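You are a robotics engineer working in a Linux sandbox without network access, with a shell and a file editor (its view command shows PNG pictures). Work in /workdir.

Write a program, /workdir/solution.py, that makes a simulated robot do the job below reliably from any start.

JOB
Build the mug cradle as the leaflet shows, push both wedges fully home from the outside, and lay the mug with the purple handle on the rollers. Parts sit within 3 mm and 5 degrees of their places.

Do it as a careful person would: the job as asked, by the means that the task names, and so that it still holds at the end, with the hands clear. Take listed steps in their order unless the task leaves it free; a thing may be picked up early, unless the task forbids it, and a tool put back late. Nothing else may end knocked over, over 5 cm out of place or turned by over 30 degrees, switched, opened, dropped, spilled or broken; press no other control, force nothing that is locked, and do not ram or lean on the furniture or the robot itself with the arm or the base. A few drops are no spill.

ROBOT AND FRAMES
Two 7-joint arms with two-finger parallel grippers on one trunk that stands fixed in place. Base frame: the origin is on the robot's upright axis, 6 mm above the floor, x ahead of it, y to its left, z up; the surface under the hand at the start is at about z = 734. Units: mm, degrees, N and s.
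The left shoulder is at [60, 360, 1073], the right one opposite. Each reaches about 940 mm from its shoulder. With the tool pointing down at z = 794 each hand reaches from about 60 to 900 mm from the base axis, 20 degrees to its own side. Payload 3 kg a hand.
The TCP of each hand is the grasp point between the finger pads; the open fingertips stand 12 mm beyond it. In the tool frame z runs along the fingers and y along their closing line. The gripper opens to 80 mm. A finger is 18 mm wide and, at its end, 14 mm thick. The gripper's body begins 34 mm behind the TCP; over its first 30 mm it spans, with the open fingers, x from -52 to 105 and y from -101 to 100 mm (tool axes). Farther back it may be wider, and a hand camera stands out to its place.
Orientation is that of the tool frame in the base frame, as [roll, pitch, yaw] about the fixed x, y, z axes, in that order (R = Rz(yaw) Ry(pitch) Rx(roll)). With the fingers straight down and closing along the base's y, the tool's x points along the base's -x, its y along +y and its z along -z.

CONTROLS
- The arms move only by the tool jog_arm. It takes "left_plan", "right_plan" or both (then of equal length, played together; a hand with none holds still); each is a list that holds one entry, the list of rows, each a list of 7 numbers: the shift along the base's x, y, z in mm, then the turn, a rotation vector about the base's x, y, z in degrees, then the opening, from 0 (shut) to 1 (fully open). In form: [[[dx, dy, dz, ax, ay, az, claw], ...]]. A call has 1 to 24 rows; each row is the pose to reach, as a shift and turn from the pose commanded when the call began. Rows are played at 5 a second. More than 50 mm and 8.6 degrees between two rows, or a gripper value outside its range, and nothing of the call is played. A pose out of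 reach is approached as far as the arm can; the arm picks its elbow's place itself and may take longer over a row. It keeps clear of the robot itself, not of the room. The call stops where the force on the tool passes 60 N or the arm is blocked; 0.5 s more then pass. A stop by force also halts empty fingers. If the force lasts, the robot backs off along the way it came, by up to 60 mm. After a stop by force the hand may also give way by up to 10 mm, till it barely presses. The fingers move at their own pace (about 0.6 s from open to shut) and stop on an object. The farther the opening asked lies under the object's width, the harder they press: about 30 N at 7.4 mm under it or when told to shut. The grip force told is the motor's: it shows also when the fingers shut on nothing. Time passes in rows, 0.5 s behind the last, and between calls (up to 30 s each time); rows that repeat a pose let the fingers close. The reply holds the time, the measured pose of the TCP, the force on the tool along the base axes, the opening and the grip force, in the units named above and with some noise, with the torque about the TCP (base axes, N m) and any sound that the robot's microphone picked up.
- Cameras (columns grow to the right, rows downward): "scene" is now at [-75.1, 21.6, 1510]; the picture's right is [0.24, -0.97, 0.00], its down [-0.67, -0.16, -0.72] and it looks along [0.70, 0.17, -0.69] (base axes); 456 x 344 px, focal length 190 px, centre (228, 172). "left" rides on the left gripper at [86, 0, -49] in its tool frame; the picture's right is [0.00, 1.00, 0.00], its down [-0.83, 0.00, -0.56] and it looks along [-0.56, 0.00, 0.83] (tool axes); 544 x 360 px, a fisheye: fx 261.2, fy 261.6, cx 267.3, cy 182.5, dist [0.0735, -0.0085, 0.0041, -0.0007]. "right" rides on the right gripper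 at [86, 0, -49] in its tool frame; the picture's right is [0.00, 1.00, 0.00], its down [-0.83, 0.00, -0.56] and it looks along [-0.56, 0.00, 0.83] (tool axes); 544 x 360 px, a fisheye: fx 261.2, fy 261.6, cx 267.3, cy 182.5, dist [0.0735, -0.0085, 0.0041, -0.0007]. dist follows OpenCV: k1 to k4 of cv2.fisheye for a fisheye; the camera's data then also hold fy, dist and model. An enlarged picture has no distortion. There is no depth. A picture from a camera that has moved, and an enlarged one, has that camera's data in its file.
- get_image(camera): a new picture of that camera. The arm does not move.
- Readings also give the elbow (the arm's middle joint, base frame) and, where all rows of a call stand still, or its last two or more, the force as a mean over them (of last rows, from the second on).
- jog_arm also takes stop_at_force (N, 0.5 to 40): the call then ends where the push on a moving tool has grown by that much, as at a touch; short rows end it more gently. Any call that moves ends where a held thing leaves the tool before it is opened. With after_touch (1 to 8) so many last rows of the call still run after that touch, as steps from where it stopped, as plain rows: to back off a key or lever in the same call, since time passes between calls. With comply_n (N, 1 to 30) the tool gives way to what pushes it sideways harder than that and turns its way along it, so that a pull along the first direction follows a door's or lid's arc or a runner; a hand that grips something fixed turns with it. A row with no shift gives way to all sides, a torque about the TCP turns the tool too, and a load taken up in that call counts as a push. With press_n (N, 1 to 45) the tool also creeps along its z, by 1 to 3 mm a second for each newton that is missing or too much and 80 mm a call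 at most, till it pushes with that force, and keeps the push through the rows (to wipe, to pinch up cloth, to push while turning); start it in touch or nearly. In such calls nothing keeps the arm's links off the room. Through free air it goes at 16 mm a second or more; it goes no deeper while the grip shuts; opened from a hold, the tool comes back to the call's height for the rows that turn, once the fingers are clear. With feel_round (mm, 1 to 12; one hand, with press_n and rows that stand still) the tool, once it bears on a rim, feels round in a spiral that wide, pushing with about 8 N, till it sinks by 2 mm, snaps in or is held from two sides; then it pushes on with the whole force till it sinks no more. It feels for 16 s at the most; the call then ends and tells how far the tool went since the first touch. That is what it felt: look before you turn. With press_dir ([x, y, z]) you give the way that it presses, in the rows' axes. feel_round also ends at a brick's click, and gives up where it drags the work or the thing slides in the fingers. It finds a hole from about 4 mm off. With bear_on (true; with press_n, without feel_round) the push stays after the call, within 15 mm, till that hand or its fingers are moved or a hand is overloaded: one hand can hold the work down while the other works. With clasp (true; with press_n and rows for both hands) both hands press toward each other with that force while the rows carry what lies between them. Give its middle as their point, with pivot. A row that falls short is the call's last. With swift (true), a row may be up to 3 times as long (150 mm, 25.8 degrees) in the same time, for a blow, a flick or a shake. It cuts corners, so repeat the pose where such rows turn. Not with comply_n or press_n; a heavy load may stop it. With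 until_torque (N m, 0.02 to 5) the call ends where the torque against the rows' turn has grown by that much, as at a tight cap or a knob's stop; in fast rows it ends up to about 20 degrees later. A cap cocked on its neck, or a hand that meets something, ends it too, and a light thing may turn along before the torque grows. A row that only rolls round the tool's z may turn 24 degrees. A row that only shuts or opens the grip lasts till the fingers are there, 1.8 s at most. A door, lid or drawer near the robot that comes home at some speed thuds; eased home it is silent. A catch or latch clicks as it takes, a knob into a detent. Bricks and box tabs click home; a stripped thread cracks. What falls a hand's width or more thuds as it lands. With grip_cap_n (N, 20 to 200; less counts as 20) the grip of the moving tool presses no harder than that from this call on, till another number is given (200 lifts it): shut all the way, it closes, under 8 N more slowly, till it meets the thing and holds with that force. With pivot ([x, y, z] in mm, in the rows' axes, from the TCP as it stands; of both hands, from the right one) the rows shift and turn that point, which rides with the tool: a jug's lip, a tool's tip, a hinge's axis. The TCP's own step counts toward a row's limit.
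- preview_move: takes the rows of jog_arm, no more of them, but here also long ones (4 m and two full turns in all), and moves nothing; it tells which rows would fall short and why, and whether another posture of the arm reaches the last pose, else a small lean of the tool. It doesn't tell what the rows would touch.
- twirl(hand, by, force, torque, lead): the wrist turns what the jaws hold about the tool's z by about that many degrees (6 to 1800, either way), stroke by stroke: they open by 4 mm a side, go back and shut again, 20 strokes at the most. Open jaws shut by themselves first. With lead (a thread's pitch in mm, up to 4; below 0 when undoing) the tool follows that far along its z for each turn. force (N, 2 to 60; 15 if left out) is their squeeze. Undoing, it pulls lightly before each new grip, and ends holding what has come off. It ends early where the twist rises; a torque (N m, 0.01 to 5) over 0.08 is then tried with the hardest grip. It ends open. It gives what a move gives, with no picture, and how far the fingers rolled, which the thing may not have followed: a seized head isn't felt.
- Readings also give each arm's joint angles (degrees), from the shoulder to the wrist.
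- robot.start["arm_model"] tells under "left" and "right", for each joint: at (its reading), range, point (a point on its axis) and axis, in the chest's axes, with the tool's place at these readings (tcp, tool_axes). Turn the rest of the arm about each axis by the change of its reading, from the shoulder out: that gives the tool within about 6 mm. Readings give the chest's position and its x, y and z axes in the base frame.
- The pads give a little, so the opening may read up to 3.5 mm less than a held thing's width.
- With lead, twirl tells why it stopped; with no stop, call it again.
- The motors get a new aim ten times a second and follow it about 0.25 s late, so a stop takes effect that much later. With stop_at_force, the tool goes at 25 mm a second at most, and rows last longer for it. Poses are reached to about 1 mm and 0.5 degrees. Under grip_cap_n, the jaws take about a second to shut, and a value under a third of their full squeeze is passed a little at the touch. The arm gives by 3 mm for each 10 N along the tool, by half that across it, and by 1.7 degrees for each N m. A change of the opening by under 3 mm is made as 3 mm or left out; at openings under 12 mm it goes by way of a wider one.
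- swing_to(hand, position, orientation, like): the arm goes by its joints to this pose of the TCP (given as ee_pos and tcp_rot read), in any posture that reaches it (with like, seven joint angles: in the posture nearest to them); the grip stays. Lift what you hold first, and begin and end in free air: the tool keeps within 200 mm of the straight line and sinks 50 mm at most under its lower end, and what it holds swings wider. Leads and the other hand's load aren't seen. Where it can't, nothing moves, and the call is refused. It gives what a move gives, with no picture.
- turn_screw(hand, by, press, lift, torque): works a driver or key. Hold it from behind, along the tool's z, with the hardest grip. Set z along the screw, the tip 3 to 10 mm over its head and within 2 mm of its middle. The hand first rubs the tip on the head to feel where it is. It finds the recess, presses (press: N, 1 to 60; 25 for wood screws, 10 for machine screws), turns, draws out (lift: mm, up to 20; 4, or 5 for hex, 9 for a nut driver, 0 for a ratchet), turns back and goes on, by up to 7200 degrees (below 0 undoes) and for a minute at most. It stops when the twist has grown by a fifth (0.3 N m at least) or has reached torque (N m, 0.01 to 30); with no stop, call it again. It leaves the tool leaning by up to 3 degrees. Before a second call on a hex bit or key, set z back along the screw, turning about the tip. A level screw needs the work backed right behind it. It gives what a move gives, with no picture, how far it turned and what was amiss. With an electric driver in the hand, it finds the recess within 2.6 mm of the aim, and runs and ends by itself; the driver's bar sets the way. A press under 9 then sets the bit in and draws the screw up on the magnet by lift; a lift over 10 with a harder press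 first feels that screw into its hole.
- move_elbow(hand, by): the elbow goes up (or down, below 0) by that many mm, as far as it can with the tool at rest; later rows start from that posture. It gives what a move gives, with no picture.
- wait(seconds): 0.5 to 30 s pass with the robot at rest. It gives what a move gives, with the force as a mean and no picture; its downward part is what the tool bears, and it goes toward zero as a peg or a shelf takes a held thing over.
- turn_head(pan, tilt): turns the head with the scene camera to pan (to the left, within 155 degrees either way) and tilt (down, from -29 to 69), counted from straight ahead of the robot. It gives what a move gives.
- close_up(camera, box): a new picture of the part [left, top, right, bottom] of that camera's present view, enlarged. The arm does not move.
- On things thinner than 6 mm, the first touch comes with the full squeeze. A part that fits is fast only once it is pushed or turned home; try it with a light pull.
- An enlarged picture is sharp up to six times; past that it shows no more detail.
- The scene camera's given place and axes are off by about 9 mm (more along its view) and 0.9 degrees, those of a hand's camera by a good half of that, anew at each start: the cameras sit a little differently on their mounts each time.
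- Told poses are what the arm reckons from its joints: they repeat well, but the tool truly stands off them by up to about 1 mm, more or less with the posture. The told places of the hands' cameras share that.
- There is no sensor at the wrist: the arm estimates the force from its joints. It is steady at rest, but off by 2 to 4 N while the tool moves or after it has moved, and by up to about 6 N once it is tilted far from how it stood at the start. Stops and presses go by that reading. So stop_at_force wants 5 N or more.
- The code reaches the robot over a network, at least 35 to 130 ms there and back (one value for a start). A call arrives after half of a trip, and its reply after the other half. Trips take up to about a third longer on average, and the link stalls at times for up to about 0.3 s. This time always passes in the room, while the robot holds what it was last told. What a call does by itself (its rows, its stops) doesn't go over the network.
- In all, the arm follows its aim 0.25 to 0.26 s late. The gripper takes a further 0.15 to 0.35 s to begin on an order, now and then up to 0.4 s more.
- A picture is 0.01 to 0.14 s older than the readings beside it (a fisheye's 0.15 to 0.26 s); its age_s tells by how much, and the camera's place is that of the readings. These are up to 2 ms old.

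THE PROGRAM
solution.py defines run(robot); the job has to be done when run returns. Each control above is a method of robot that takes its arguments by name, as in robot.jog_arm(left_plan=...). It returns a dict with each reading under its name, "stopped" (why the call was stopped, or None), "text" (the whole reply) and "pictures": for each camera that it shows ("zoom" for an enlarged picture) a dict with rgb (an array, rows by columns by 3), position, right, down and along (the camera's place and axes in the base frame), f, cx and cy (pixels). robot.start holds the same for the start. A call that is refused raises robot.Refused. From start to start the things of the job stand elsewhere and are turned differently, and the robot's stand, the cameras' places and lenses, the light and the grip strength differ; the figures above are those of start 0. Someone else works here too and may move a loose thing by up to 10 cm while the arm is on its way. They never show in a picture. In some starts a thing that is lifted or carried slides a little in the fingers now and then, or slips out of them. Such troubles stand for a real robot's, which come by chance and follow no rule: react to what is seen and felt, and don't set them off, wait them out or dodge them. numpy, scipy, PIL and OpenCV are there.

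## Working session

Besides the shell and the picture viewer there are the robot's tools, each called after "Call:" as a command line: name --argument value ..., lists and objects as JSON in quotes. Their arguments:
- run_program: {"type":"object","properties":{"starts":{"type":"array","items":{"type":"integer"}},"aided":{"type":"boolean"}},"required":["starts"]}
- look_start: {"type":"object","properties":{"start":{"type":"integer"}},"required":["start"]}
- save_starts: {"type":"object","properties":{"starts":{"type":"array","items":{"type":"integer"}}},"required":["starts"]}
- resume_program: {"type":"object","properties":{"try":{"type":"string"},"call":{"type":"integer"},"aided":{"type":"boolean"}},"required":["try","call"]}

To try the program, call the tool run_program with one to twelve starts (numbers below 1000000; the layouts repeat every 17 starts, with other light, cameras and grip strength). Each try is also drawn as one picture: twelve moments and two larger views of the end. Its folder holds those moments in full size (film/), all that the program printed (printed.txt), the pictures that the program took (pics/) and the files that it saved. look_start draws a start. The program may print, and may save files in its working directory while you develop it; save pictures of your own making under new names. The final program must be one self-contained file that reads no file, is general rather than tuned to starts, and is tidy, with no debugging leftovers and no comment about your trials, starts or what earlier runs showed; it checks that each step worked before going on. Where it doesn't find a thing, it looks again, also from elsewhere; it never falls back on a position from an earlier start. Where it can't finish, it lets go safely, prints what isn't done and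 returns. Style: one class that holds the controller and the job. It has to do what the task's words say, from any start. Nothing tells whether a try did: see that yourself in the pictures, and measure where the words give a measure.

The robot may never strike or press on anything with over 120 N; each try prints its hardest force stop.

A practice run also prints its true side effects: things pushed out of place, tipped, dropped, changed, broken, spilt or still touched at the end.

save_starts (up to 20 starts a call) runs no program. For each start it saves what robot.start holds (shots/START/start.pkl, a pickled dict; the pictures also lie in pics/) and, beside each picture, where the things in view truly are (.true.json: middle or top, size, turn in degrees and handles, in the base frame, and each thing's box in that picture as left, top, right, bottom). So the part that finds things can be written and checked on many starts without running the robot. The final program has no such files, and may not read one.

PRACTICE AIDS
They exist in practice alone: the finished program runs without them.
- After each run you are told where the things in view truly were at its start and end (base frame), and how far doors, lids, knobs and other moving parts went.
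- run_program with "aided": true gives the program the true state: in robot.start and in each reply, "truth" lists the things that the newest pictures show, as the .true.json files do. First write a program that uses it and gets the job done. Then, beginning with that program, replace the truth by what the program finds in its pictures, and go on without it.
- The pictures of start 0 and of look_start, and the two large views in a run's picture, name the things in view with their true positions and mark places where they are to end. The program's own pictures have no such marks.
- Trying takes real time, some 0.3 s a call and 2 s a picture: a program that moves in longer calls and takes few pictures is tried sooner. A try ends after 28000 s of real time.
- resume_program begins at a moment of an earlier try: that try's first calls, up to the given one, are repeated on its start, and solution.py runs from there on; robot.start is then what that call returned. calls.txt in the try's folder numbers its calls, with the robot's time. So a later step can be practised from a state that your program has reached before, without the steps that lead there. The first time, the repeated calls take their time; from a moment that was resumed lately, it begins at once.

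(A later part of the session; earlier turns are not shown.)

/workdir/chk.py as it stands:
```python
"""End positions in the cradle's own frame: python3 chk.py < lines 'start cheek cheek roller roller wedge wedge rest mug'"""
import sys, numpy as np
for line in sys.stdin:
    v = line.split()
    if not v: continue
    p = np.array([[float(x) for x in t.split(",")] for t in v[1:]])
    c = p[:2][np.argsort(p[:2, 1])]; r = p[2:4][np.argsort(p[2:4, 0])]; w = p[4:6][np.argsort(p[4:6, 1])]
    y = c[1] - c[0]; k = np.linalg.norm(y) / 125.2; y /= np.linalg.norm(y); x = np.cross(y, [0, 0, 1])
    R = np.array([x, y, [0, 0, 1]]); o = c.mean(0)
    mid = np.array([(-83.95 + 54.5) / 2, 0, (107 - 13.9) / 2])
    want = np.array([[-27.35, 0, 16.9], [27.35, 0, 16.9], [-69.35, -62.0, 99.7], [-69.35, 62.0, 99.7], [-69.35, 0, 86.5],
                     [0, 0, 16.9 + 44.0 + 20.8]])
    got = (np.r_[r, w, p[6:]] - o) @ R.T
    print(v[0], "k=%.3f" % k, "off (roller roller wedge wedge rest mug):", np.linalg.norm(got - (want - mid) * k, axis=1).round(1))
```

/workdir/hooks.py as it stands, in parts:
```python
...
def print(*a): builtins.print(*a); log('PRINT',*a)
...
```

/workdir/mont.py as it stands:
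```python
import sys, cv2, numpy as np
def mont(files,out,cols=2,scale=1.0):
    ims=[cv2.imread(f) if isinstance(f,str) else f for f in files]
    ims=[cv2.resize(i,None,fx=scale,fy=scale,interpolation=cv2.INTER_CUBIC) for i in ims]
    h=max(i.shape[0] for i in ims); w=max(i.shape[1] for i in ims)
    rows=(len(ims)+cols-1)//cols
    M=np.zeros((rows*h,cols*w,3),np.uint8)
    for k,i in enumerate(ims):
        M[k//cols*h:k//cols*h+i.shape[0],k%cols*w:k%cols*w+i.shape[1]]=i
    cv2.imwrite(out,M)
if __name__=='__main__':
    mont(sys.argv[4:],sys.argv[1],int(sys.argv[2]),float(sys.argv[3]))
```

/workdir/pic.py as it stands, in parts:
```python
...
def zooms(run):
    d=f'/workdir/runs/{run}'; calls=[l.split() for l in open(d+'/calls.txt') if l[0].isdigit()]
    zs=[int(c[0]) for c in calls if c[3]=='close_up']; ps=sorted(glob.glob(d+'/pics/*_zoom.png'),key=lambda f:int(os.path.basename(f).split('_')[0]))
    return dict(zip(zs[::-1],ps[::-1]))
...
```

View /tmp/m.jpg

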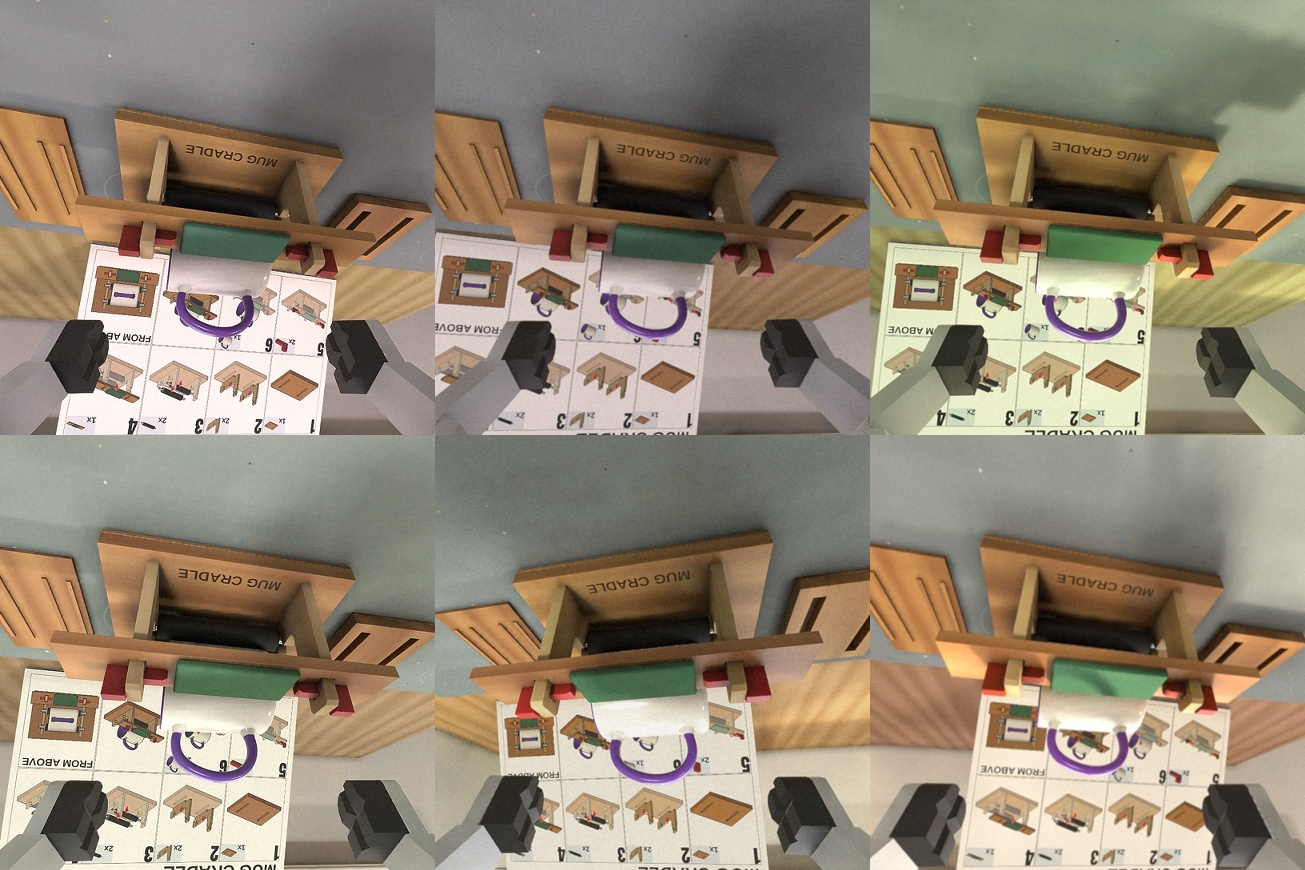

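View /tmp/m2.jpg

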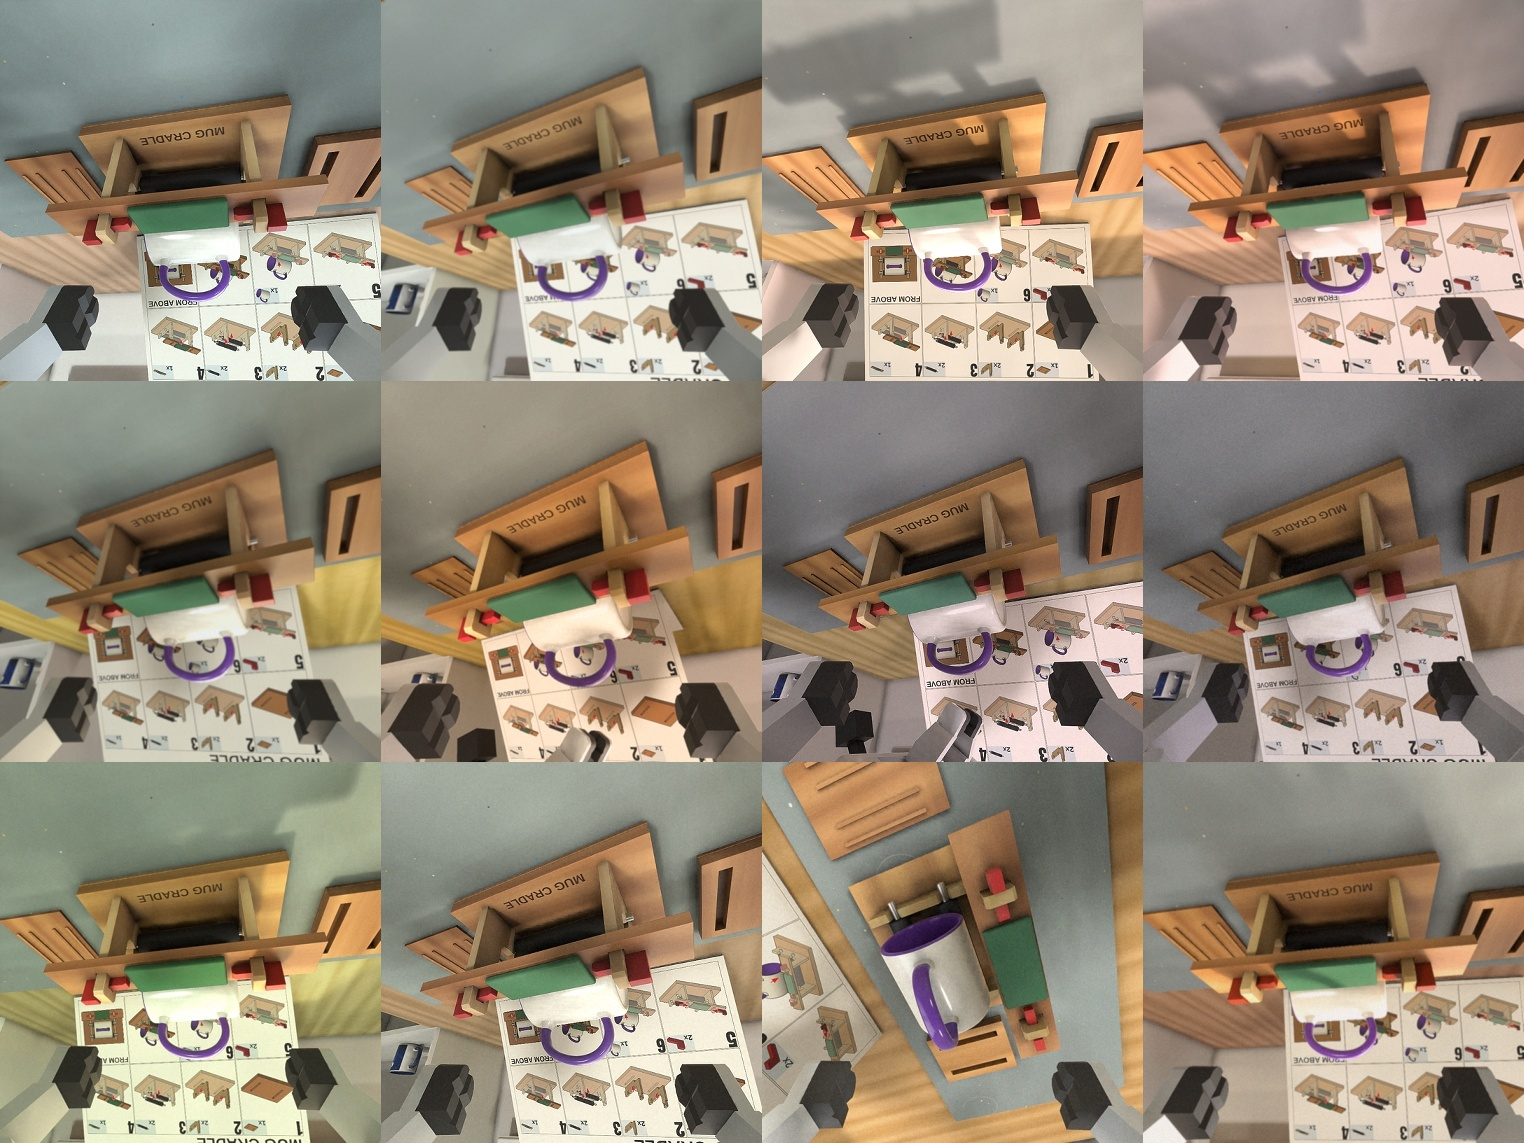

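Call:
run_program --starts '[412,413,414,415,416,417]'

```text
start 412: the program ran to its end; ended at 745 s after 464 calls; force stops 0; side effects: none; picture: runs/049_start412/film.png
truly, at the start (base frame, mm): cradle cheek middle [765.0, 345.0, 813.0], turned -83.0 degrees; rubber roller middle [814.0, -32.0, 763.0], turned 7.0 degrees; locking wedge middle [689.0, 375.0, 757.0], turned 67.0 degrees; cradle cheek middle [772.0, 286.0, 813.0], turned -83.0 degrees; rubber roller middle [820.0, -84.0, 763.0], turned 7.0 degrees; locking wedge middle [579.0, -74.0, 739.0], turned 119.0 degrees; hand rest middle [640.0, 106.0, 754.0], turned -81.0 degrees; blank mug with a purple handle middle [848.0, 489.0, 795.0], turned 127.0 degrees; cradle parts board middle [739.0, 118.0, 741.0], turned -83.0 degrees; cradle base middle [775.0, 122.0, 757.0], turned -83.0 degrees; roller rest middle [817.0, -58.0, 750.0], turned -83.0 degrees; slotted block middle [784.0, 317.0, 755.0], turned -83.0 degrees
truly, at the end (base frame, mm): cradle cheek middle [765.0, 185.0, 814.0], turned -83.0 degrees; rubber roller middle [816.0, 127.0, 784.0], turned 97.0 degrees; locking wedge middle [724.0, 53.0, 868.0], turned -84.0 degrees; cradle cheek middle [780.0, 58.0, 814.0], turned -84.0 degrees; rubber roller middle [759.0, 120.0, 784.0], turned 97.0 degrees; locking wedge middle [709.0, 178.0, 868.0], turned 97.0 degrees; hand rest middle [717.0, 115.0, 856.0], turned -83.0 degrees; blank mug with a purple handle middle [787.0, 123.0, 850.0], turned 6.0 degrees
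rear roller: the roller has slipped out of the fingers
right wedge: the wedge has slipped out of the fingers
left wedge: the wedge has slipped out of the fingers
The cradle is built and the mug lies on it.

start 413: the program ran to its end; ended at 547 s after 376 calls; force stops 0; side effects: none; picture: runs/049_start413/film.png
truly, at the start (base frame, mm): cradle cheek middle [763.0, 202.0, 811.0], turned -89.0 degrees; rubber roller middle [771.0, -158.0, 764.0], turned 1.0 degrees; locking wedge middle [534.0, 97.0, 747.0], turned 80.0 degrees; cradle cheek middle [764.0, 146.0, 811.0], turned -89.0 degrees; rubber roller middle [772.0, -214.0, 764.0], turned 1.0 degrees; locking wedge middle [662.0, -222.0, 759.0], turned -3.0 degrees; hand rest middle [612.0, -12.0, 756.0], turned -87.0 degrees; blank mug with a purple handle middle [692.0, 341.0, 794.0], turned 71.0 degrees; roller rest middle [772.0, -186.0, 752.0], turned -89.0 degrees; cradle parts board middle [712.0, -11.0, 743.0], turned -89.0 degrees; cradle base middle [748.0, -11.0, 758.0], turned -89.0 degrees; slotted block middle [777.0, 174.0, 756.0], turned -89.0 degrees
truly, at the end (base frame, mm): cradle cheek middle [746.0, 50.0, 813.0], turned -89.0 degrees; rubber roller middle [787.0, -10.0, 784.0], turned 90.0 degrees; locking wedge middle [692.0, 48.0, 863.0], turned 91.0 degrees; cradle cheek middle [747.0, -71.0, 813.0], turned -89.0 degrees; rubber roller middle [734.0, -12.0, 784.0], turned 91.0 degrees; locking wedge middle [694.0, -73.0, 863.0], turned -89.0 degrees; hand rest middle [693.0, -11.0, 852.0], turned -89.0 degrees; blank mug with a purple handle middle [760.0, -11.0, 846.0], turned -5.0 degrees
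The cradle is built and the mug lies on it.

start 414: the program ran to its end; ended at 669 s after 417 calls; force stops 0; side effects: none; picture: runs/049_start414/film.png
truly, at the start (base frame, mm): cradle cheek middle [818.0, 292.0, 805.0], turned -89.0 degrees; rubber roller middle [827.0, -88.0, 758.0], turned 1.0 degrees; locking wedge middle [629.0, 216.0, 752.0], turned 77.0 degrees; cradle cheek middle [818.0, 234.0, 805.0], turned -89.0 degrees; rubber roller middle [827.0, -143.0, 758.0], turned 1.0 degrees; locking wedge middle [663.0, -112.0, 752.0], turned -63.0 degrees; hand rest middle [667.0, 67.0, 749.0], turned -87.0 degrees; blank mug with a purple handle middle [678.0, 382.0, 788.0], turned -57.0 degrees; roller rest middle [827.0, -115.0, 745.0], turned -89.0 degrees; cradle parts board middle [768.0, 68.0, 736.0], turned -89.0 degrees; cradle base middle [804.0, 69.0, 751.0], turned -89.0 degrees; slotted block middle [832.0, 263.0, 750.0], turned -89.0 degrees
truly, at the end (base frame, mm): cradle cheek middle [801.0, 130.0, 807.0], turned -89.0 degrees; rubber roller middle [789.0, 68.0, 778.0], turned 91.0 degrees; locking wedge middle [747.0, 129.0, 859.0], turned 91.0 degrees; cradle cheek middle [802.0, 7.0, 807.0], turned -89.0 degrees; rubber roller middle [843.0, 69.0, 778.0], turned 91.0 degrees; locking wedge middle [748.0, 7.0, 859.0], turned -89.0 degrees; hand rest middle [748.0, 68.0, 847.0], turned -89.0 degrees; blank mug with a purple handle middle [816.0, 69.0, 842.0], turned 179.0 degrees
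mug: the mug is no longer where it was
The cradle is built and the mug lies on it.

start 415: the program ran to its end; ended at 523 s after 349 calls; force stops 0; side effects: none; picture: runs/049_start415/film.png
truly, at the start (base frame, mm): cradle cheek middle [849.0, 218.0, 805.0], turned -96.0 degrees; rubber roller middle [812.0, -167.0, 757.0], turned -6.0 degrees; locking wedge middle [723.0, 236.0, 752.0], turned -67.0 degrees; cradle cheek middle [843.0, 162.0, 805.0], turned -96.0 degrees; rubber roller middle [806.0, -226.0, 757.0], turned -6.0 degrees; locking wedge middle [682.0, -278.0, 752.0], turned -76.0 degrees; hand rest middle [669.0, -50.0, 749.0], turned -94.0 degrees; blank mug with a purple handle middle [792.0, 341.0, 788.0], turned 169.0 degrees; roller rest middle [809.0, -196.0, 745.0], turned -96.0 degrees; cradle parts board middle [772.0, -2.0, 736.0], turned -96.0 degrees; slotted block middle [860.0, 188.0, 750.0], turned -96.0 degrees; cradle base middle [808.0, -6.0, 752.0], turned -96.0 degrees
truly, at the end (base frame, mm): cradle cheek middle [811.0, 55.0, 807.0], turned -96.0 degrees; rubber roller middle [845.0, -10.0, 778.0], turned 84.0 degrees; locking wedge middle [758.0, 60.0, 858.0], turned 84.0 degrees; cradle cheek middle [799.0, -66.0, 807.0], turned -96.0 degrees; rubber roller middle [792.0, -4.0, 778.0], turned 84.0 degrees; locking wedge middle [745.0, -60.0, 858.0], turned -96.0 degrees; hand rest middle [752.0, 0.0, 846.0], turned -96.0 degrees; blank mug with a purple handle middle [819.0, -7.0, 841.0], turned -14.0 degrees
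The cradle is built and the mug lies on it.

start 416: the program ran to its end; ended at 890 s after 548 calls; force stops 0; side effects: none; picture: runs/049_start416/film.png
truly, at the start (base frame, mm): cradle cheek middle [773.0, 188.0, 812.0], turned -91.0 degrees; rubber roller middle [774.0, -181.0, 762.0], turned -1.0 degrees; locking wedge middle [646.0, 122.0, 757.0], turned 31.0 degrees; cradle cheek middle [772.0, 129.0, 812.0], turned -91.0 degrees; rubber roller middle [774.0, -241.0, 762.0], turned -1.0 degrees; locking wedge middle [714.0, -313.0, 757.0], turned 12.0 degrees; hand rest middle [623.0, -29.0, 754.0], turned -89.0 degrees; blank mug with a purple handle middle [848.0, 310.0, 794.0], turned 24.0 degrees; slotted block middle [788.0, 158.0, 754.0], turned -91.0 degrees; cradle parts board middle [721.0, -30.0, 740.0], turned -91.0 degrees; roller rest middle [774.0, -211.0, 750.0], turned -91.0 degrees; cradle base middle [755.0, -31.0, 756.0], turned -91.0 degrees
truly, at the end (base frame, mm): cradle cheek middle [752.0, -94.0, 814.0], turned -91.0 degrees; rubber roller middle [796.0, -30.0, 784.0], turned 89.0 degrees; locking wedge middle [698.0, 33.0, 867.0], turned 90.0 degrees; cradle cheek middle [754.0, 33.0, 814.0], turned -90.0 degrees; rubber roller middle [740.0, -31.0, 784.0], turned 89.0 degrees; locking wedge middle [696.0, -93.0, 867.0], turned -91.0 degrees; hand rest middle [697.0, -30.0, 855.0], turned -91.0 degrees; blank mug with a purple handle middle [768.0, -31.0, 850.0], turned 2.0 degrees
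right cheek: the cheek has slipped out of the fingers
left cheek: the cheek has slipped out of the fingers
left cheek: the cheek has slipped out of the fingers
The cradle is built and the mug lies on it.

start 417: the program ran to its end; ended at 569 s after 368 calls; force stops 0; side effects: none; picture: runs/049_start417/film.png
truly, at the start (base frame, mm): cradle cheek middle [782.0, 299.0, 811.0], turned -86.0 degrees; rubber roller middle [812.0, -62.0, 763.0], turned 4.0 degrees; cradle cheek middle [786.0, 242.0, 811.0], turned -86.0 degrees; rubber roller middle [816.0, -116.0, 763.0], turned 4.0 degrees; locking wedge middle [591.0, -103.0, 758.0], turned -9.0 degrees; hand rest middle [638.0, 75.0, 755.0], turned -84.0 degrees; blank mug with a purple handle middle [637.0, 371.0, 794.0], turned -15.0 degrees; roller rest middle [814.0, -89.0, 751.0], turned -86.0 degrees; cradle parts board middle [742.0, 82.0, 742.0], turned -86.0 degrees; cradle base middle [779.0, 85.0, 757.0], turned -86.0 degrees; slotted block middle [798.0, 271.0, 755.0], turned -86.0 degrees
truly, at the end (base frame, mm): cradle cheek middle [773.0, 146.0, 813.0], turned -86.0 degrees; rubber roller middle [765.0, 83.0, 784.0], turned 94.0 degrees; locking wedge middle [719.0, 141.0, 864.0], turned 94.0 degrees; cradle cheek middle [781.0, 23.0, 813.0], turned -86.0 degrees; rubber roller middle [819.0, 87.0, 784.0], turned 94.0 degrees; locking wedge middle [727.0, 20.0, 864.0], turned -86.0 degrees; hand rest middle [723.0, 81.0, 853.0], turned -86.0 degrees; blank mug with a purple handle middle [792.0, 85.0, 847.0], turned -26.0 degrees
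mug: the mug is no longer where it was
The cradle is built and the mug lies on it.
```

```bash
cd /workdir && python3 chk.py <<'E'
412 765,185,814 780,58,814 816,127,784 759,120,784 724,53,868 709,178,868 717,115,856 787,123,850
413 746,50,813 747,-71,813 787,-10,784 734,-12,784 692,48,863 694,-73,863 693,-11,852 760,-11,846
414 801,130,807 802,7,807 789,68,778 843,69,778 747,129,859 748,7,859 748,68,847 816,69,842
415 811,55,807 799,-66,807 845,-10,778 792,-4,778 758,60,858 745,-60,858 752,0,846 819,-7,841
416 752,-94,814 754,33,814 796,-30,784 740,-31,784 698,33,867 696,-93,867 697,-30,855 768,-31,850
417 773,146,813 781,23,813 765,83,784 819,87,784 719,141,864 727,20,864 723,81,853 792,85,847
E
for d in runs/049_start4??; do ls $d/pics/*zoom*.png | tail -2 | head -1; done > /tmp/l; python3 mont.py /tmp/m.jpg 3 0.8 $(cat /tmp/l); cp solution.py old/solution_v18.py
```

```text
412 k=1.021 off (roller roller wedge wedge rest mug): [0.8 1.  1.1 0.7 1.2 0.5]
413 k=0.966 off (roller roller wedge wedge rest mug): [1.5 0.4 2.6 2.1 0.8 1.4]
414 k=0.982 off (roller roller wedge wedge rest mug): [0.4 0.3 0.4 0.4 0.8 0.6]
415 k=0.971 off (roller roller wedge wedge rest mug): [0.9 0.8 1.4 0.7 0.4 0.3]
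416 k=1.015 off (roller roller wedge wedge rest mug): [0.7 1.2 1.2 1.1 0.8 0.4]
417 k=0.985 off (roller roller wedge wedge rest mug): [0.8 0.7 1.4 1.7 0.7 0.9]
```

View /tmp/m.jpg

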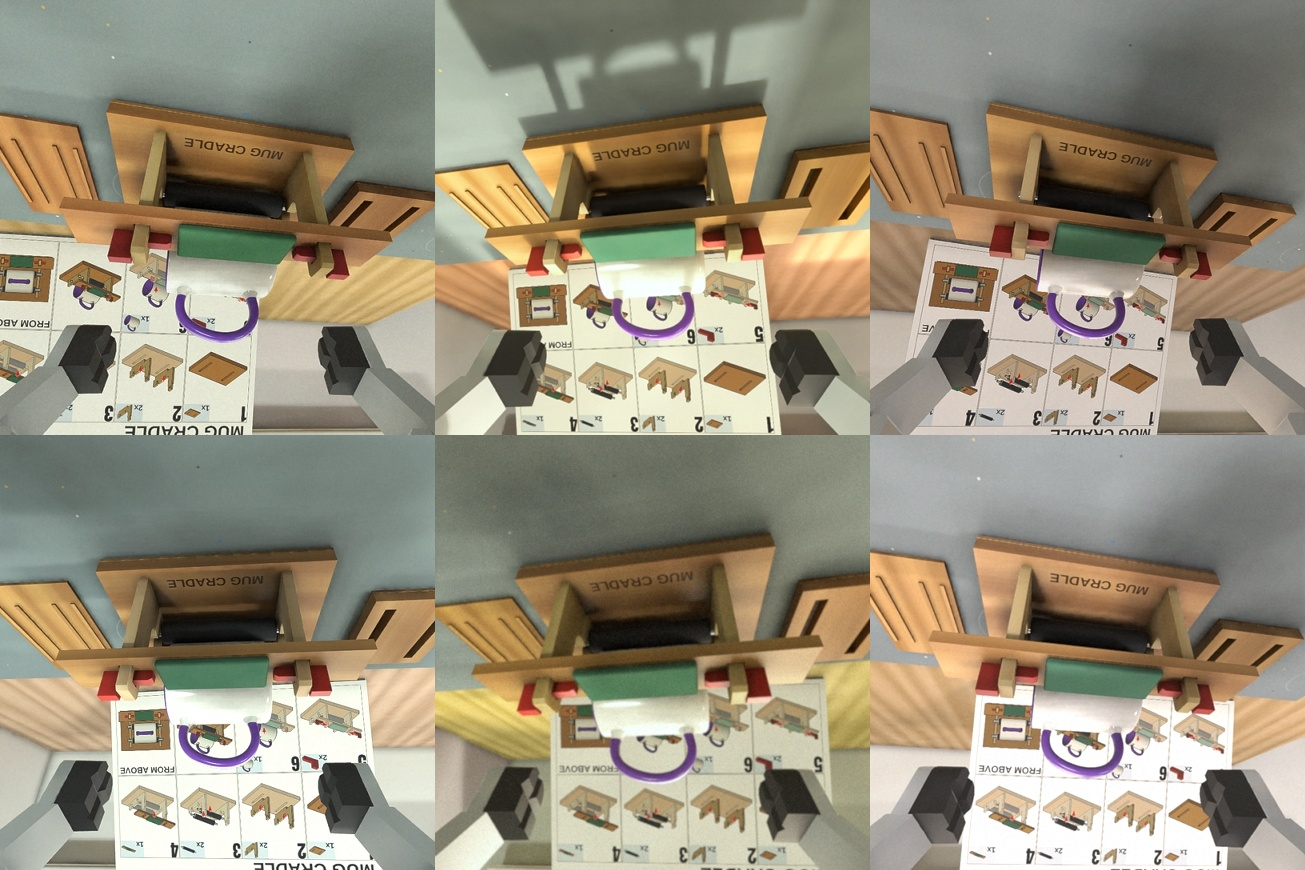

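```bash
cd /workdir && ls runs/049_start413/pics/*.png | tail -32; grep -n "" runs/049_start413/calls.txt | sed -n 1,3p; cat pic.py
```

```text
runs/049_start413/pics/324_zoom.png
runs/049_start413/pics/330_zoom.png
runs/049_start413/pics/332_zoom.png
runs/049_start413/pics/334_zoom.png
runs/049_start413/pics/339_zoom.png
runs/049_start413/pics/345_zoom.png
runs/049_start413/pics/350_zoom.png
runs/049_start413/pics/351_zoom.png
runs/049_start413/pics/352_zoom.png
runs/049_start413/pics/355_zoom.png
runs/049_start413/pics/356_zoom.png
runs/049_start413/pics/358_zoom.png
runs/049_start413/pics/359_zoom.png
runs/049_start413/pics/362_zoom.png
runs/049_start413/pics/363_zoom.png
runs/049_start413/pics/373_zoom.png
runs/049_start413/pics/374_zoom.png
runs/049_start413/pics/378_zoom.png
runs/049_start413/pics/392_zoom.png
runs/049_start413/pics/393_zoom.png
runs/049_start413/pics/394_zoom.png
runs/049_start413/pics/397_zoom.png
runs/049_start413/pics/398_zoom.png
runs/049_start413/pics/400_zoom.png
runs/049_start413/pics/401_zoom.png
runs/049_start413/pics/404_zoom.png
runs/049_start413/pics/405_zoom.png
runs/049_start413/pics/408_zoom.png
runs/049_start413/pics/409_zoom.png
runs/049_start413/pics/413_zoom.png
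runs/049_start413/pics/415_zoom.png
runs/049_start413/pics/418_zoom.png
1:1 1.2 s jog_arm
2:2 1.2 s get_image
3:3 2.7 s jog_arm
import glob,os,sys
def zooms(run):
    d=f'/workdir/runs/{run}'; calls=[l.split() for l in open(d+'/calls.txt') if l[0].isdigit()]
    zs=[int(c[0]) for c in calls if c[3]=='close_up']; ps=sorted(glob.glob(d+'/pics/*_zoom.png'),key=lambda f:int(os.path.basename(f).split('_')[0]))
    return dict(zip(zs[::-1],ps[::-1]))
if __name__=='__main__':
    z=zooms(sys.argv[1]); print(*[z[n] for a in sys.argv[2:] for n in range(int(a.split('-')[0]),int(a.split('-')[-1])+1) if n in z])
```

```bash
cd /workdir && python3 - <<'E'
import cv2, numpy as np
ims=[]
for n in (413,415,418):
    im=cv2.imread(f'runs/049_start413/pics/{n}_zoom.png'); f=im.astype(float)+4
    m=((np.log(f[...,2]/f[...,1])-0.7*abs(np.log(f[...,0]/f[...,1])))>0.55).astype(np.uint8)
    m=cv2.dilate(cv2.erode(m,np.ones((3,3))),np.ones((25,25)))
    k,_,st,c=cv2.connectedComponentsWithStats(m)
    row=[cv2.resize(cv2.getRectSubPix(im,(130,100),tuple(map(float,c[i]))),None,fx=3.5,fy=3.5,interpolation=cv2.INTER_CUBIC) for i in sorted(1+np.argsort(-st[1:,4])[:2],key=lambda i:c[i][0])]
    ims.append(np.vstack(row))
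cv2.imwrite('/tmp/w.png',np.hstack(ims))
E
```

```text
(no output)
```

View /tmp/w.png

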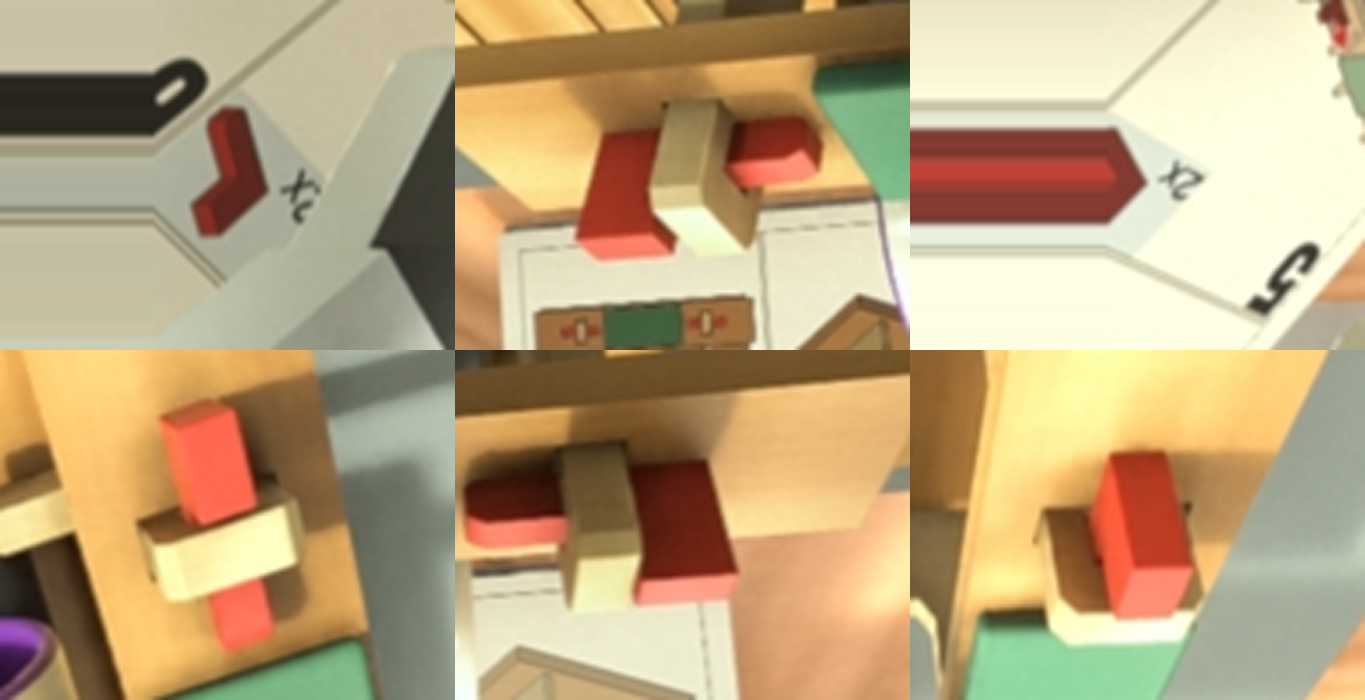

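Call:
run_program --starts '[50001,50002,50003,50004,50005,50006]'

```text
start 50001: the program ran to its end; ended at 1208 s after 710 calls; force stops 0; side effects: none; picture: runs/050_start50001/film.png
truly, at the start (base frame, mm): cradle cheek middle [765.0, 345.0, 813.0], turned -83.0 degrees; rubber roller middle [814.0, -32.0, 763.0], turned 7.0 degrees; locking wedge middle [689.0, 375.0, 757.0], turned 67.0 degrees; cradle cheek middle [772.0, 286.0, 813.0], turned -83.0 degrees; rubber roller middle [820.0, -84.0, 763.0], turned 7.0 degrees; locking wedge middle [579.0, -77.0, 739.0], turned 122.0 degrees; hand rest middle [640.0, 106.0, 754.0], turned -81.0 degrees; blank mug with a purple handle middle [848.0, 489.0, 795.0], turned 127.0 degrees; slotted block middle [784.0, 317.0, 755.0], turned -83.0 degrees; cradle parts board middle [739.0, 118.0, 741.0], turned -83.0 degrees
truly, at the end (base frame, mm): cradle cheek middle [766.0, 185.0, 815.0], turned -83.0 degrees; rubber roller middle [816.0, 127.0, 784.0], turned 97.0 degrees; locking wedge middle [724.0, 52.0, 868.0], turned -83.0 degrees; cradle cheek middle [781.0, 58.0, 815.0], turned -83.0 degrees; rubber roller middle [760.0, 120.0, 784.0], turned 97.0 degrees; locking wedge middle [710.0, 178.0, 868.0], turned 97.0 degrees; hand rest middle [718.0, 115.0, 856.0], turned -83.0 degrees; blank mug with a purple handle middle [667.0, -133.0, 778.0], turned 127.0 degrees
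front roller: it does not go in
front roller: it does not go in
mug: the mug has slipped out of the fingers
the mug could not be put in place
Not done: mug

start 50002: the program ran to its end; ended at 517 s after 373 calls; force stops 0; side effects: none; picture: runs/050_start50002/film.png
truly, at the start (base frame, mm): cradle cheek middle [763.0, 202.0, 811.0], turned -89.0 degrees; rubber roller middle [771.0, -158.0, 764.0], turned 1.0 degrees; locking wedge middle [534.0, 97.0, 747.0], turned 80.0 degrees; cradle cheek middle [764.0, 146.0, 811.0], turned -89.0 degrees; rubber roller middle [772.0, -214.0, 764.0], turned 1.0 degrees; locking wedge middle [662.0, -222.0, 759.0], turned -3.0 degrees; hand rest middle [612.0, -12.0, 756.0], turned -87.0 degrees; blank mug with a purple handle middle [692.0, 341.0, 794.0], turned 71.0 degrees; slotted block middle [778.0, 174.0, 756.0], turned -89.0 degrees; roller rest middle [771.0, -186.0, 752.0], turned -89.0 degrees; cradle base middle [748.0, -11.0, 758.0], turned -89.0 degrees; cradle parts board middle [712.0, -11.0, 743.0], turned -89.0 degrees
truly, at the end (base frame, mm): cradle cheek middle [746.0, 50.0, 813.0], turned -90.0 degrees; rubber roller middle [787.0, -10.0, 784.0], turned 90.0 degrees; locking wedge middle [693.0, 49.0, 863.0], turned 90.0 degrees; cradle cheek middle [746.0, -71.0, 813.0], turned -90.0 degrees; rubber roller middle [733.0, -11.0, 784.0], turned 90.0 degrees; locking wedge middle [693.0, -71.0, 863.0], turned -90.0 degrees; hand rest middle [693.0, -11.0, 852.0], turned -90.0 degrees; blank mug with a purple handle middle [760.0, -10.0, 846.0], turned -24.0 degrees
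The cradle is built and the mug lies on it.

start 50003: the program ran to its end; ended at 548 s after 382 calls; force stops 0; side effects: none; picture: runs/050_start50003/film.png
truly, at the start (base frame, mm): cradle cheek middle [818.0, 291.0, 805.0], turned -89.0 degrees; rubber roller middle [827.0, -88.0, 758.0], turned 1.0 degrees; locking wedge middle [629.0, 216.0, 752.0], turned 77.0 degrees; cradle cheek middle [818.0, 234.0, 805.0], turned -89.0 degrees; rubber roller middle [827.0, -143.0, 758.0], turned 1.0 degrees; locking wedge middle [663.0, -112.0, 752.0], turned -63.0 degrees; hand rest middle [667.0, 67.0, 749.0], turned -87.0 degrees; blank mug with a purple handle middle [679.0, 381.0, 788.0], turned -57.0 degrees; roller rest middle [827.0, -115.0, 745.0], turned -89.0 degrees; cradle parts board middle [768.0, 68.0, 736.0], turned -89.0 degrees; cradle base middle [804.0, 68.0, 751.0], turned -89.0 degrees; slotted block middle [833.0, 263.0, 750.0], turned -89.0 degrees
truly, at the end (base frame, mm): cradle cheek middle [800.0, 130.0, 807.0], turned -89.0 degrees; rubber roller middle [789.0, 68.0, 778.0], turned 91.0 degrees; locking wedge middle [747.0, 129.0, 859.0], turned 91.0 degrees; cradle cheek middle [802.0, 7.0, 807.0], turned -90.0 degrees; rubber roller middle [843.0, 70.0, 778.0], turned 90.0 degrees; locking wedge middle [748.0, 7.0, 859.0], turned -90.0 degrees; hand rest middle [747.0, 68.0, 847.0], turned -89.0 degrees; blank mug with a purple handle middle [816.0, 68.0, 842.0], turned -5.0 degrees
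The cradle is built and the mug lies on it.

start 50004: the program ran to its end; ended at 499 s after 351 calls; force stops 0; side effects: none; picture: runs/050_start50004/film.png
truly, at the start (base frame, mm): cradle cheek middle [849.0, 218.0, 805.0], turned -96.0 degrees; rubber roller middle [812.0, -167.0, 757.0], turned -6.0 degrees; locking wedge middle [723.0, 236.0, 752.0], turned -67.0 degrees; cradle cheek middle [843.0, 162.0, 805.0], turned -96.0 degrees; rubber roller middle [806.0, -226.0, 757.0], turned -6.0 degrees; locking wedge middle [682.0, -278.0, 752.0], turned -76.0 degrees; hand rest middle [669.0, -50.0, 749.0], turned -94.0 degrees; blank mug with a purple handle middle [792.0, 341.0, 788.0], turned 169.0 degrees; roller rest middle [809.0, -196.0, 745.0], turned -96.0 degrees; cradle parts board middle [772.0, -2.0, 736.0], turned -96.0 degrees; cradle base middle [808.0, -6.0, 752.0], turned -96.0 degrees; slotted block middle [860.0, 188.0, 750.0], turned -96.0 degrees
truly, at the end (base frame, mm): cradle cheek middle [812.0, 55.0, 807.0], turned -96.0 degrees; rubber roller middle [847.0, -11.0, 778.0], turned 84.0 degrees; locking wedge middle [758.0, 59.0, 858.0], turned 84.0 degrees; cradle cheek middle [799.0, -66.0, 807.0], turned -96.0 degrees; rubber roller middle [793.0, -5.0, 778.0], turned 84.0 degrees; locking wedge middle [747.0, -61.0, 858.0], turned -96.0 degrees; hand rest middle [752.0, 0.0, 846.0], turned -96.0 degrees; blank mug with a purple handle middle [820.0, -7.0, 841.0], turned -2.0 degrees
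The cradle is built and the mug lies on it.

start 50005: the program ran to its end; ended at 507 s after 368 calls; force stops 0; side effects: none; picture: runs/050_start50005/film.png
truly, at the start (base frame, mm): cradle cheek middle [773.0, 188.0, 812.0], turned -91.0 degrees; rubber roller middle [774.0, -181.0, 762.0], turned -1.0 degrees; locking wedge middle [646.0, 122.0, 757.0], turned 31.0 degrees; cradle cheek middle [772.0, 129.0, 812.0], turned -91.0 degrees; rubber roller middle [774.0, -241.0, 762.0], turned -1.0 degrees; locking wedge middle [714.0, -313.0, 757.0], turned 12.0 degrees; hand rest middle [623.0, -29.0, 754.0], turned -89.0 degrees; blank mug with a purple handle middle [848.0, 310.0, 794.0], turned 24.0 degrees; slotted block middle [788.0, 158.0, 754.0], turned -91.0 degrees; roller rest middle [774.0, -211.0, 750.0], turned -91.0 degrees; cradle base middle [755.0, -31.0, 756.0], turned -91.0 degrees; cradle parts board middle [721.0, -30.0, 740.0], turned -91.0 degrees
truly, at the end (base frame, mm): cradle cheek middle [754.0, 33.0, 814.0], turned -91.0 degrees; rubber roller middle [796.0, -32.0, 784.0], turned 89.0 degrees; locking wedge middle [698.0, 34.0, 867.0], turned 89.0 degrees; cradle cheek middle [752.0, -94.0, 814.0], turned -91.0 degrees; rubber roller middle [741.0, -30.0, 784.0], turned 89.0 degrees; locking wedge middle [697.0, -93.0, 867.0], turned -91.0 degrees; hand rest middle [697.0, -29.0, 855.0], turned -91.0 degrees; blank mug with a purple handle middle [768.0, -30.0, 850.0], turned -9.0 degrees
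The cradle is built and the mug lies on it.

start 50006: the program ran to its end; ended at 738 s after 441 calls; force stops 0; side effects: none; picture: runs/050_start50006/film.png
truly, at the start (base frame, mm): cradle cheek middle [782.0, 299.0, 811.0], turned -86.0 degrees; rubber roller middle [812.0, -62.0, 763.0], turned 4.0 degrees; locking wedge middle [757.0, 353.0, 758.0], turned 17.0 degrees; cradle cheek middle [786.0, 242.0, 811.0], turned -86.0 degrees; rubber roller middle [816.0, -116.0, 763.0], turned 4.0 degrees; locking wedge middle [591.0, -103.0, 758.0], turned -9.0 degrees; hand rest middle [638.0, 75.0, 755.0], turned -84.0 degrees; blank mug with a purple handle middle [637.0, 371.0, 794.0], turned -15.0 degrees; cradle parts board middle [742.0, 82.0, 742.0], turned -86.0 degrees; cradle base middle [779.0, 85.0, 757.0], turned -86.0 degrees; roller rest middle [814.0, -89.0, 751.0], turned -86.0 degrees
truly, at the end (base frame, mm): cradle cheek middle [773.0, 146.0, 813.0], turned -86.0 degrees; rubber roller middle [765.0, 84.0, 784.0], turned 94.0 degrees; locking wedge middle [720.0, 141.0, 864.0], turned 95.0 degrees; cradle cheek middle [782.0, 24.0, 813.0], turned -86.0 degrees; rubber roller middle [820.0, 88.0, 784.0], turned 94.0 degrees; locking wedge middle [729.0, 20.0, 864.0], turned -86.0 degrees; hand rest middle [724.0, 80.0, 853.0], turned -86.0 degrees; blank mug with a purple handle middle [792.0, 86.0, 847.0], turned -11.0 degrees
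left cheek: the cheek has slipped out of the fingers
left cheek: the cheek has slipped out of the fingers
mug: the mug is no longer where it was
The cradle is built and the mug lies on it.
```

```bash
cd /workdir && cat hooks.py | head -80; cat off.py; cat lg.sh; python3 - <<'E'
from pic import zooms
z=zooms('050_start50001'); print(sorted(z))
E
```

```text
import pickle,time,os,sys,traceback,builtins
sys.path.insert(0,'/workdir')
from mont import mont
np.set_printoptions(precision=1,suppress=True,linewidth=200)
LOG=open('log.txt','w',buffering=1); DEPTH=[0]; ME=[None]; T0=time.time()
def log(*a):
    m=ME[0]; builtins.print(f"{m.robot.n:4d} {m.state.get('clock',0):6.1f} {time.time()-T0:5.0f} "+' '*DEPTH[0],*a,file=LOG)
def print(*a): builtins.print(*a); log('PRINT',*a)
class SafePickler(pickle.Pickler):
    def reducer_override(s,o):
        if type(o).__name__ in('function','method') and '<' in getattr(o,'__qualname__',''): return type(None),()
        return NotImplemented
def dump(o,f):
    try: SafePickler(f).dump(o); f.close()
    except Exception as e: log('dump failed',e)
class Counting:
    def __init__(s,r): s.r=r; s.n=0; s.start=r.start; s.Refused=r.Refused; s.truth={}
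    def __getattr__(s,k):
        def f(**kw):
            s.n+=1; r=getattr(s.r,k)(**kw)
            if r.get('truth'): s.truth=r['truth']
            extra={a:b for a,b in r.items() if not a.startswith(('stops so','left_','right_','chest','head','clock','text','truth','pictures')) and 'joints allow' not in a and b is not None}
            if extra and k not in('close_up','get_image'): log('   !',str({a:str(b)[:60] for a,b in extra.items() if a!='stopped'}))
            return r
        return f
def brief(a):
    if isinstance(a,np.ndarray) and a.shape==(4,4): return f"<{a[:3,3]} x{heading(a[:3,0]):.0f} z{np.round(a[:3,2],2).tolist()}>"
    if isinstance(a,np.ndarray): return str(a) if a.size<7 else f'arr{a.shape}'
    if isinstance(a,SimpleNamespace):
        if hasattr(a,'index'): return f"plan({a.hand},{a.index},cost {a.cost:.1f},place {brief(a.place)})"
        return getattr(a,'name','ns')
    if isinstance(a,(list,tuple)): return '['+','.join(brief(b) for b in a[:3])+']' if len(a)<4 else f'list{len(a)}'
    if isinstance(a,(float,np.floating)): return f'{a:.1f}'
    return str(a)
def traced(name):
    f=getattr(CradleBuilder,name)
    def g(self,*a,**k):
        log(name,*map(brief,a)); DEPTH[0]+=1; t=time.process_time()
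        try:
            r=f(self,*a,**k)
            if r is not None or time.process_time()-t>3: log('->',name,brief(r),f'cpu {time.process_time()-t:.1f}')
            return r
        finally: DEPTH[0]-=1
    setattr(CradleBuilder,name,g)
for n in vars(CradleBuilder).copy():
    if n not in '__init__ __module__ __dict__ __weakref__ __doc__ __firstlineno__ __static_attributes__ tool known ground play move picture zoom settled way_in grip_costs free_places has_room cheapest load pose_of fly clear_height take_costs can_take plans cradle open_seats nearest_place place_of held loose_parts lies_on_base arm_gap'.split(): traced(n)
_play=CradleBuilder.play
DROPS={}; GONE=[0.]
def play(self,hand,poses,**k):
    part=self.load(hand)
    if not part: GONE[0]*=bool(self.load(OTHER[hand]))
    elif part.name in DROPS and self.jaws[hand]==0:
        if GONE[0]==0: DROPS[part.name][0]-=1
        way=GONE[0]+1e-3+np.cumsum(norm(np.diff([p[:3,3] for p in [self.aim[hand],*poses]],axis=0))); GONE[0]=way[-1]
        if DROPS[part.name][0]<=0 and way[-1]>DROPS[part.name][1]:
            n=int(np.searchsorted(way,DROPS.pop(part.name)[1])); poses=[*poses,poses[-1],poses[-1]][:n+3][:24]; b=self.aim[hand]
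            log('   ! TEST DROP',part.name,brief(poses[n]@part.pose))
            self.state=self.robot.jog_arm(**{hand+'_plan':[[np.r_[p[:3,3]-b[:3,3],turn_of(p@inverse(b)),(i>=n)*(part.grip.width+6)/80].tolist() for i,p in enumerate(poses)]]})
            self.aim[hand]=poses[-1]; poses=[poses[-1]]*3
    r=_play(self,hand,poses,**k); log('  play',hand,len(poses),np.round(self.tool(hand)[:3,3]-poses[-1][:3,3],2).tolist(),np.round(turn_of(self.tool(hand)@inverse(poses[-1])),2).tolist(),'F',self.state[hand+'_ft_force'],'open',self.state[hand+'_opening'],'j',np.int32(self.state[hand+'_joint angles'][:3])); return r
CradleBuilder.play=play
def draw(v,things,others=(),k=1):
    im=cv2.resize(v.rgb.clip(0,255).astype(np.uint8)[:,:,::-1],None,fx=k,fy=k,interpolation=cv2.INTER_CUBIC)
    for t in things:
        m=match_edges(v,t,[*things,*others],.5)
        if not m: continue
        g,tr,w=misfit(m)
        for p,gg,tt in zip((project(v,w)+.5)*k-.5,g,tr):
            cv2.circle(im,tuple(np.int32(np.round(p*16))),18,(0,255,0) if abs(gg)<max(1.3,.45/m.grain) and tt>.02 else (255,0,255),-1,cv2.LINE_AA,4)
    return im[::-1,::-1].copy()
def versus(t,v=None):
    pose=place_in(v,t) if v else t.pose
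    P=apply(pose,t.solid.edges[:,0]*t.scale); L=t.solid.edges[:,0]; c=apply(pose,(L.min(0)+L.max(0))/2*t.scale)
    T=[u for u in ME[0].robot.truth or [] if t.name in u['name'] and not(t.name=='roller' and 'rest' in u['name'])]
    s=f"{t.name} {brief(pose)} sup {getattr(t,'support',0):.2f}/{getattr(t,'evidence',0)}"
    if T:
        u=min(T,key=lambda u:norm(c-u['centre'])); s+=f" |err {c-u['centre']} yaw {u['yaw']} tilt {u['tilt']}"
    return s
_fit=fit
def fit(views,things,others=(),reaches=(5,3,1.5,.8,.5),**k):
from dev import *
def builder(ck):
    me=CradleBuilder.__new__(CradleBuilder); vars(me).update(pickle.load(open('/workdir/runs/'+ck,'rb')),overviews=[])
    me.seats=seats=me.list_seats()
    makers={'cheek':make_cheek,'roller':make_roller,'hand rest':make_rest,'wedge':make_wedge,'mug':make_mug}
    for t in me.things:
        if t.name in makers: vars(t).update({k:v for k,v in vars(makers[t.name](t.scale)).items() if k not in('pose','seat','holder')})
        for s in seats:
            if s.name==t.seat: t.seat=s; s.part=t
    return me
def last(run): return run+'/'+sorted((os.path.basename(f) for f in glob.glob(f'/workdir/runs/{run}/ck*.pkl')),key=lambda f:int(f[2:-4]))[-1]
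#!/bin/bash
# lg.sh run from to [extra filter]
sed -n "/$2/,/$3/p" /workdir/runs/$1/log.txt | grep -v -E "^.{18} *(-> (travel|ease|measure|look_round|off_seat)|fit_cradle \[|fit_held \[|set_jaws|off_seat|measure|travel|judge|look_round)|fit fit_cradle (${4:-xxx})" | sed -E 's/^ *([0-9]+) +[0-9.]+ +[0-9]+ +/\1 /; s/  +/ /g; s/fit fit_/fit_/' | cut -c1-${W:-150}
[5, 6, 7, 8, 10, 13, 16, 19, 22, 25, 27, 29, 31, 33, 35, 37, 41, 43, 45, 47, 49, 51, 53, 55, 57, 59, 61, 63, 65, 67, 69, 71, 76, 80, 81, 82, 84, 85, 87, 88, 91, 92, 95, 96, 99, 104, 108, 109, 110, 112, 113, 115, 116, 119, 120, 123, 124, 130, 135, 139, 144, 146, 148, 152, 157, 162, 163, 164, 167, 168, 170, 171, 174, 175, 178, 179, 181, 186, 193, 194, 195, 198, 199, 201, 202, 205, 206, 208, 209, 211, 212, 216, 217, 220, 221, 223, 224, 228, 229, 232, 233, 235, 236, 239, 240, 245, 247, 249, 253, 254, 255, 259, 260, 262, 263, 266, 267, 269, 270, 272, 273, 276, 277, 279, 280, 282, 283, 286, 287, 289, 290, 292, 293, 296, 297, 302, 304, 306, 308, 313, 315, 317, 320, 325, 332, 333, 334, 337, 338, 340, 341, 344, 345, 347, 348, 350, 351, 354, 355, 358, 359, 362, 367, 371, 372, 373, 375, 376, 378, 379, 382, 383, 386, 387, 390, 395, 400, 401, 402, 405, 406, 408, 409, 412, 413, 422, 423, 427, 433, 437, 442, 444, 446, 448, 453, 457, 458, 459, 462, 463, 465, 466, 469, 470, 479, 480, 484, 491, 496, 498, 500, 502, 513, 516, 519, 521, 523, 525, 533, 535, 537, 548, 550, 552, 562, 564, 566, 577, 579, 581, 590, 592, 594, 602, 604, 606, 616, 618, 620, 628, 630, 632, 640, 642, 644, 654, 656, 658, 668, 670, 672, 683, 685, 687, 698, 700, 702]
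```

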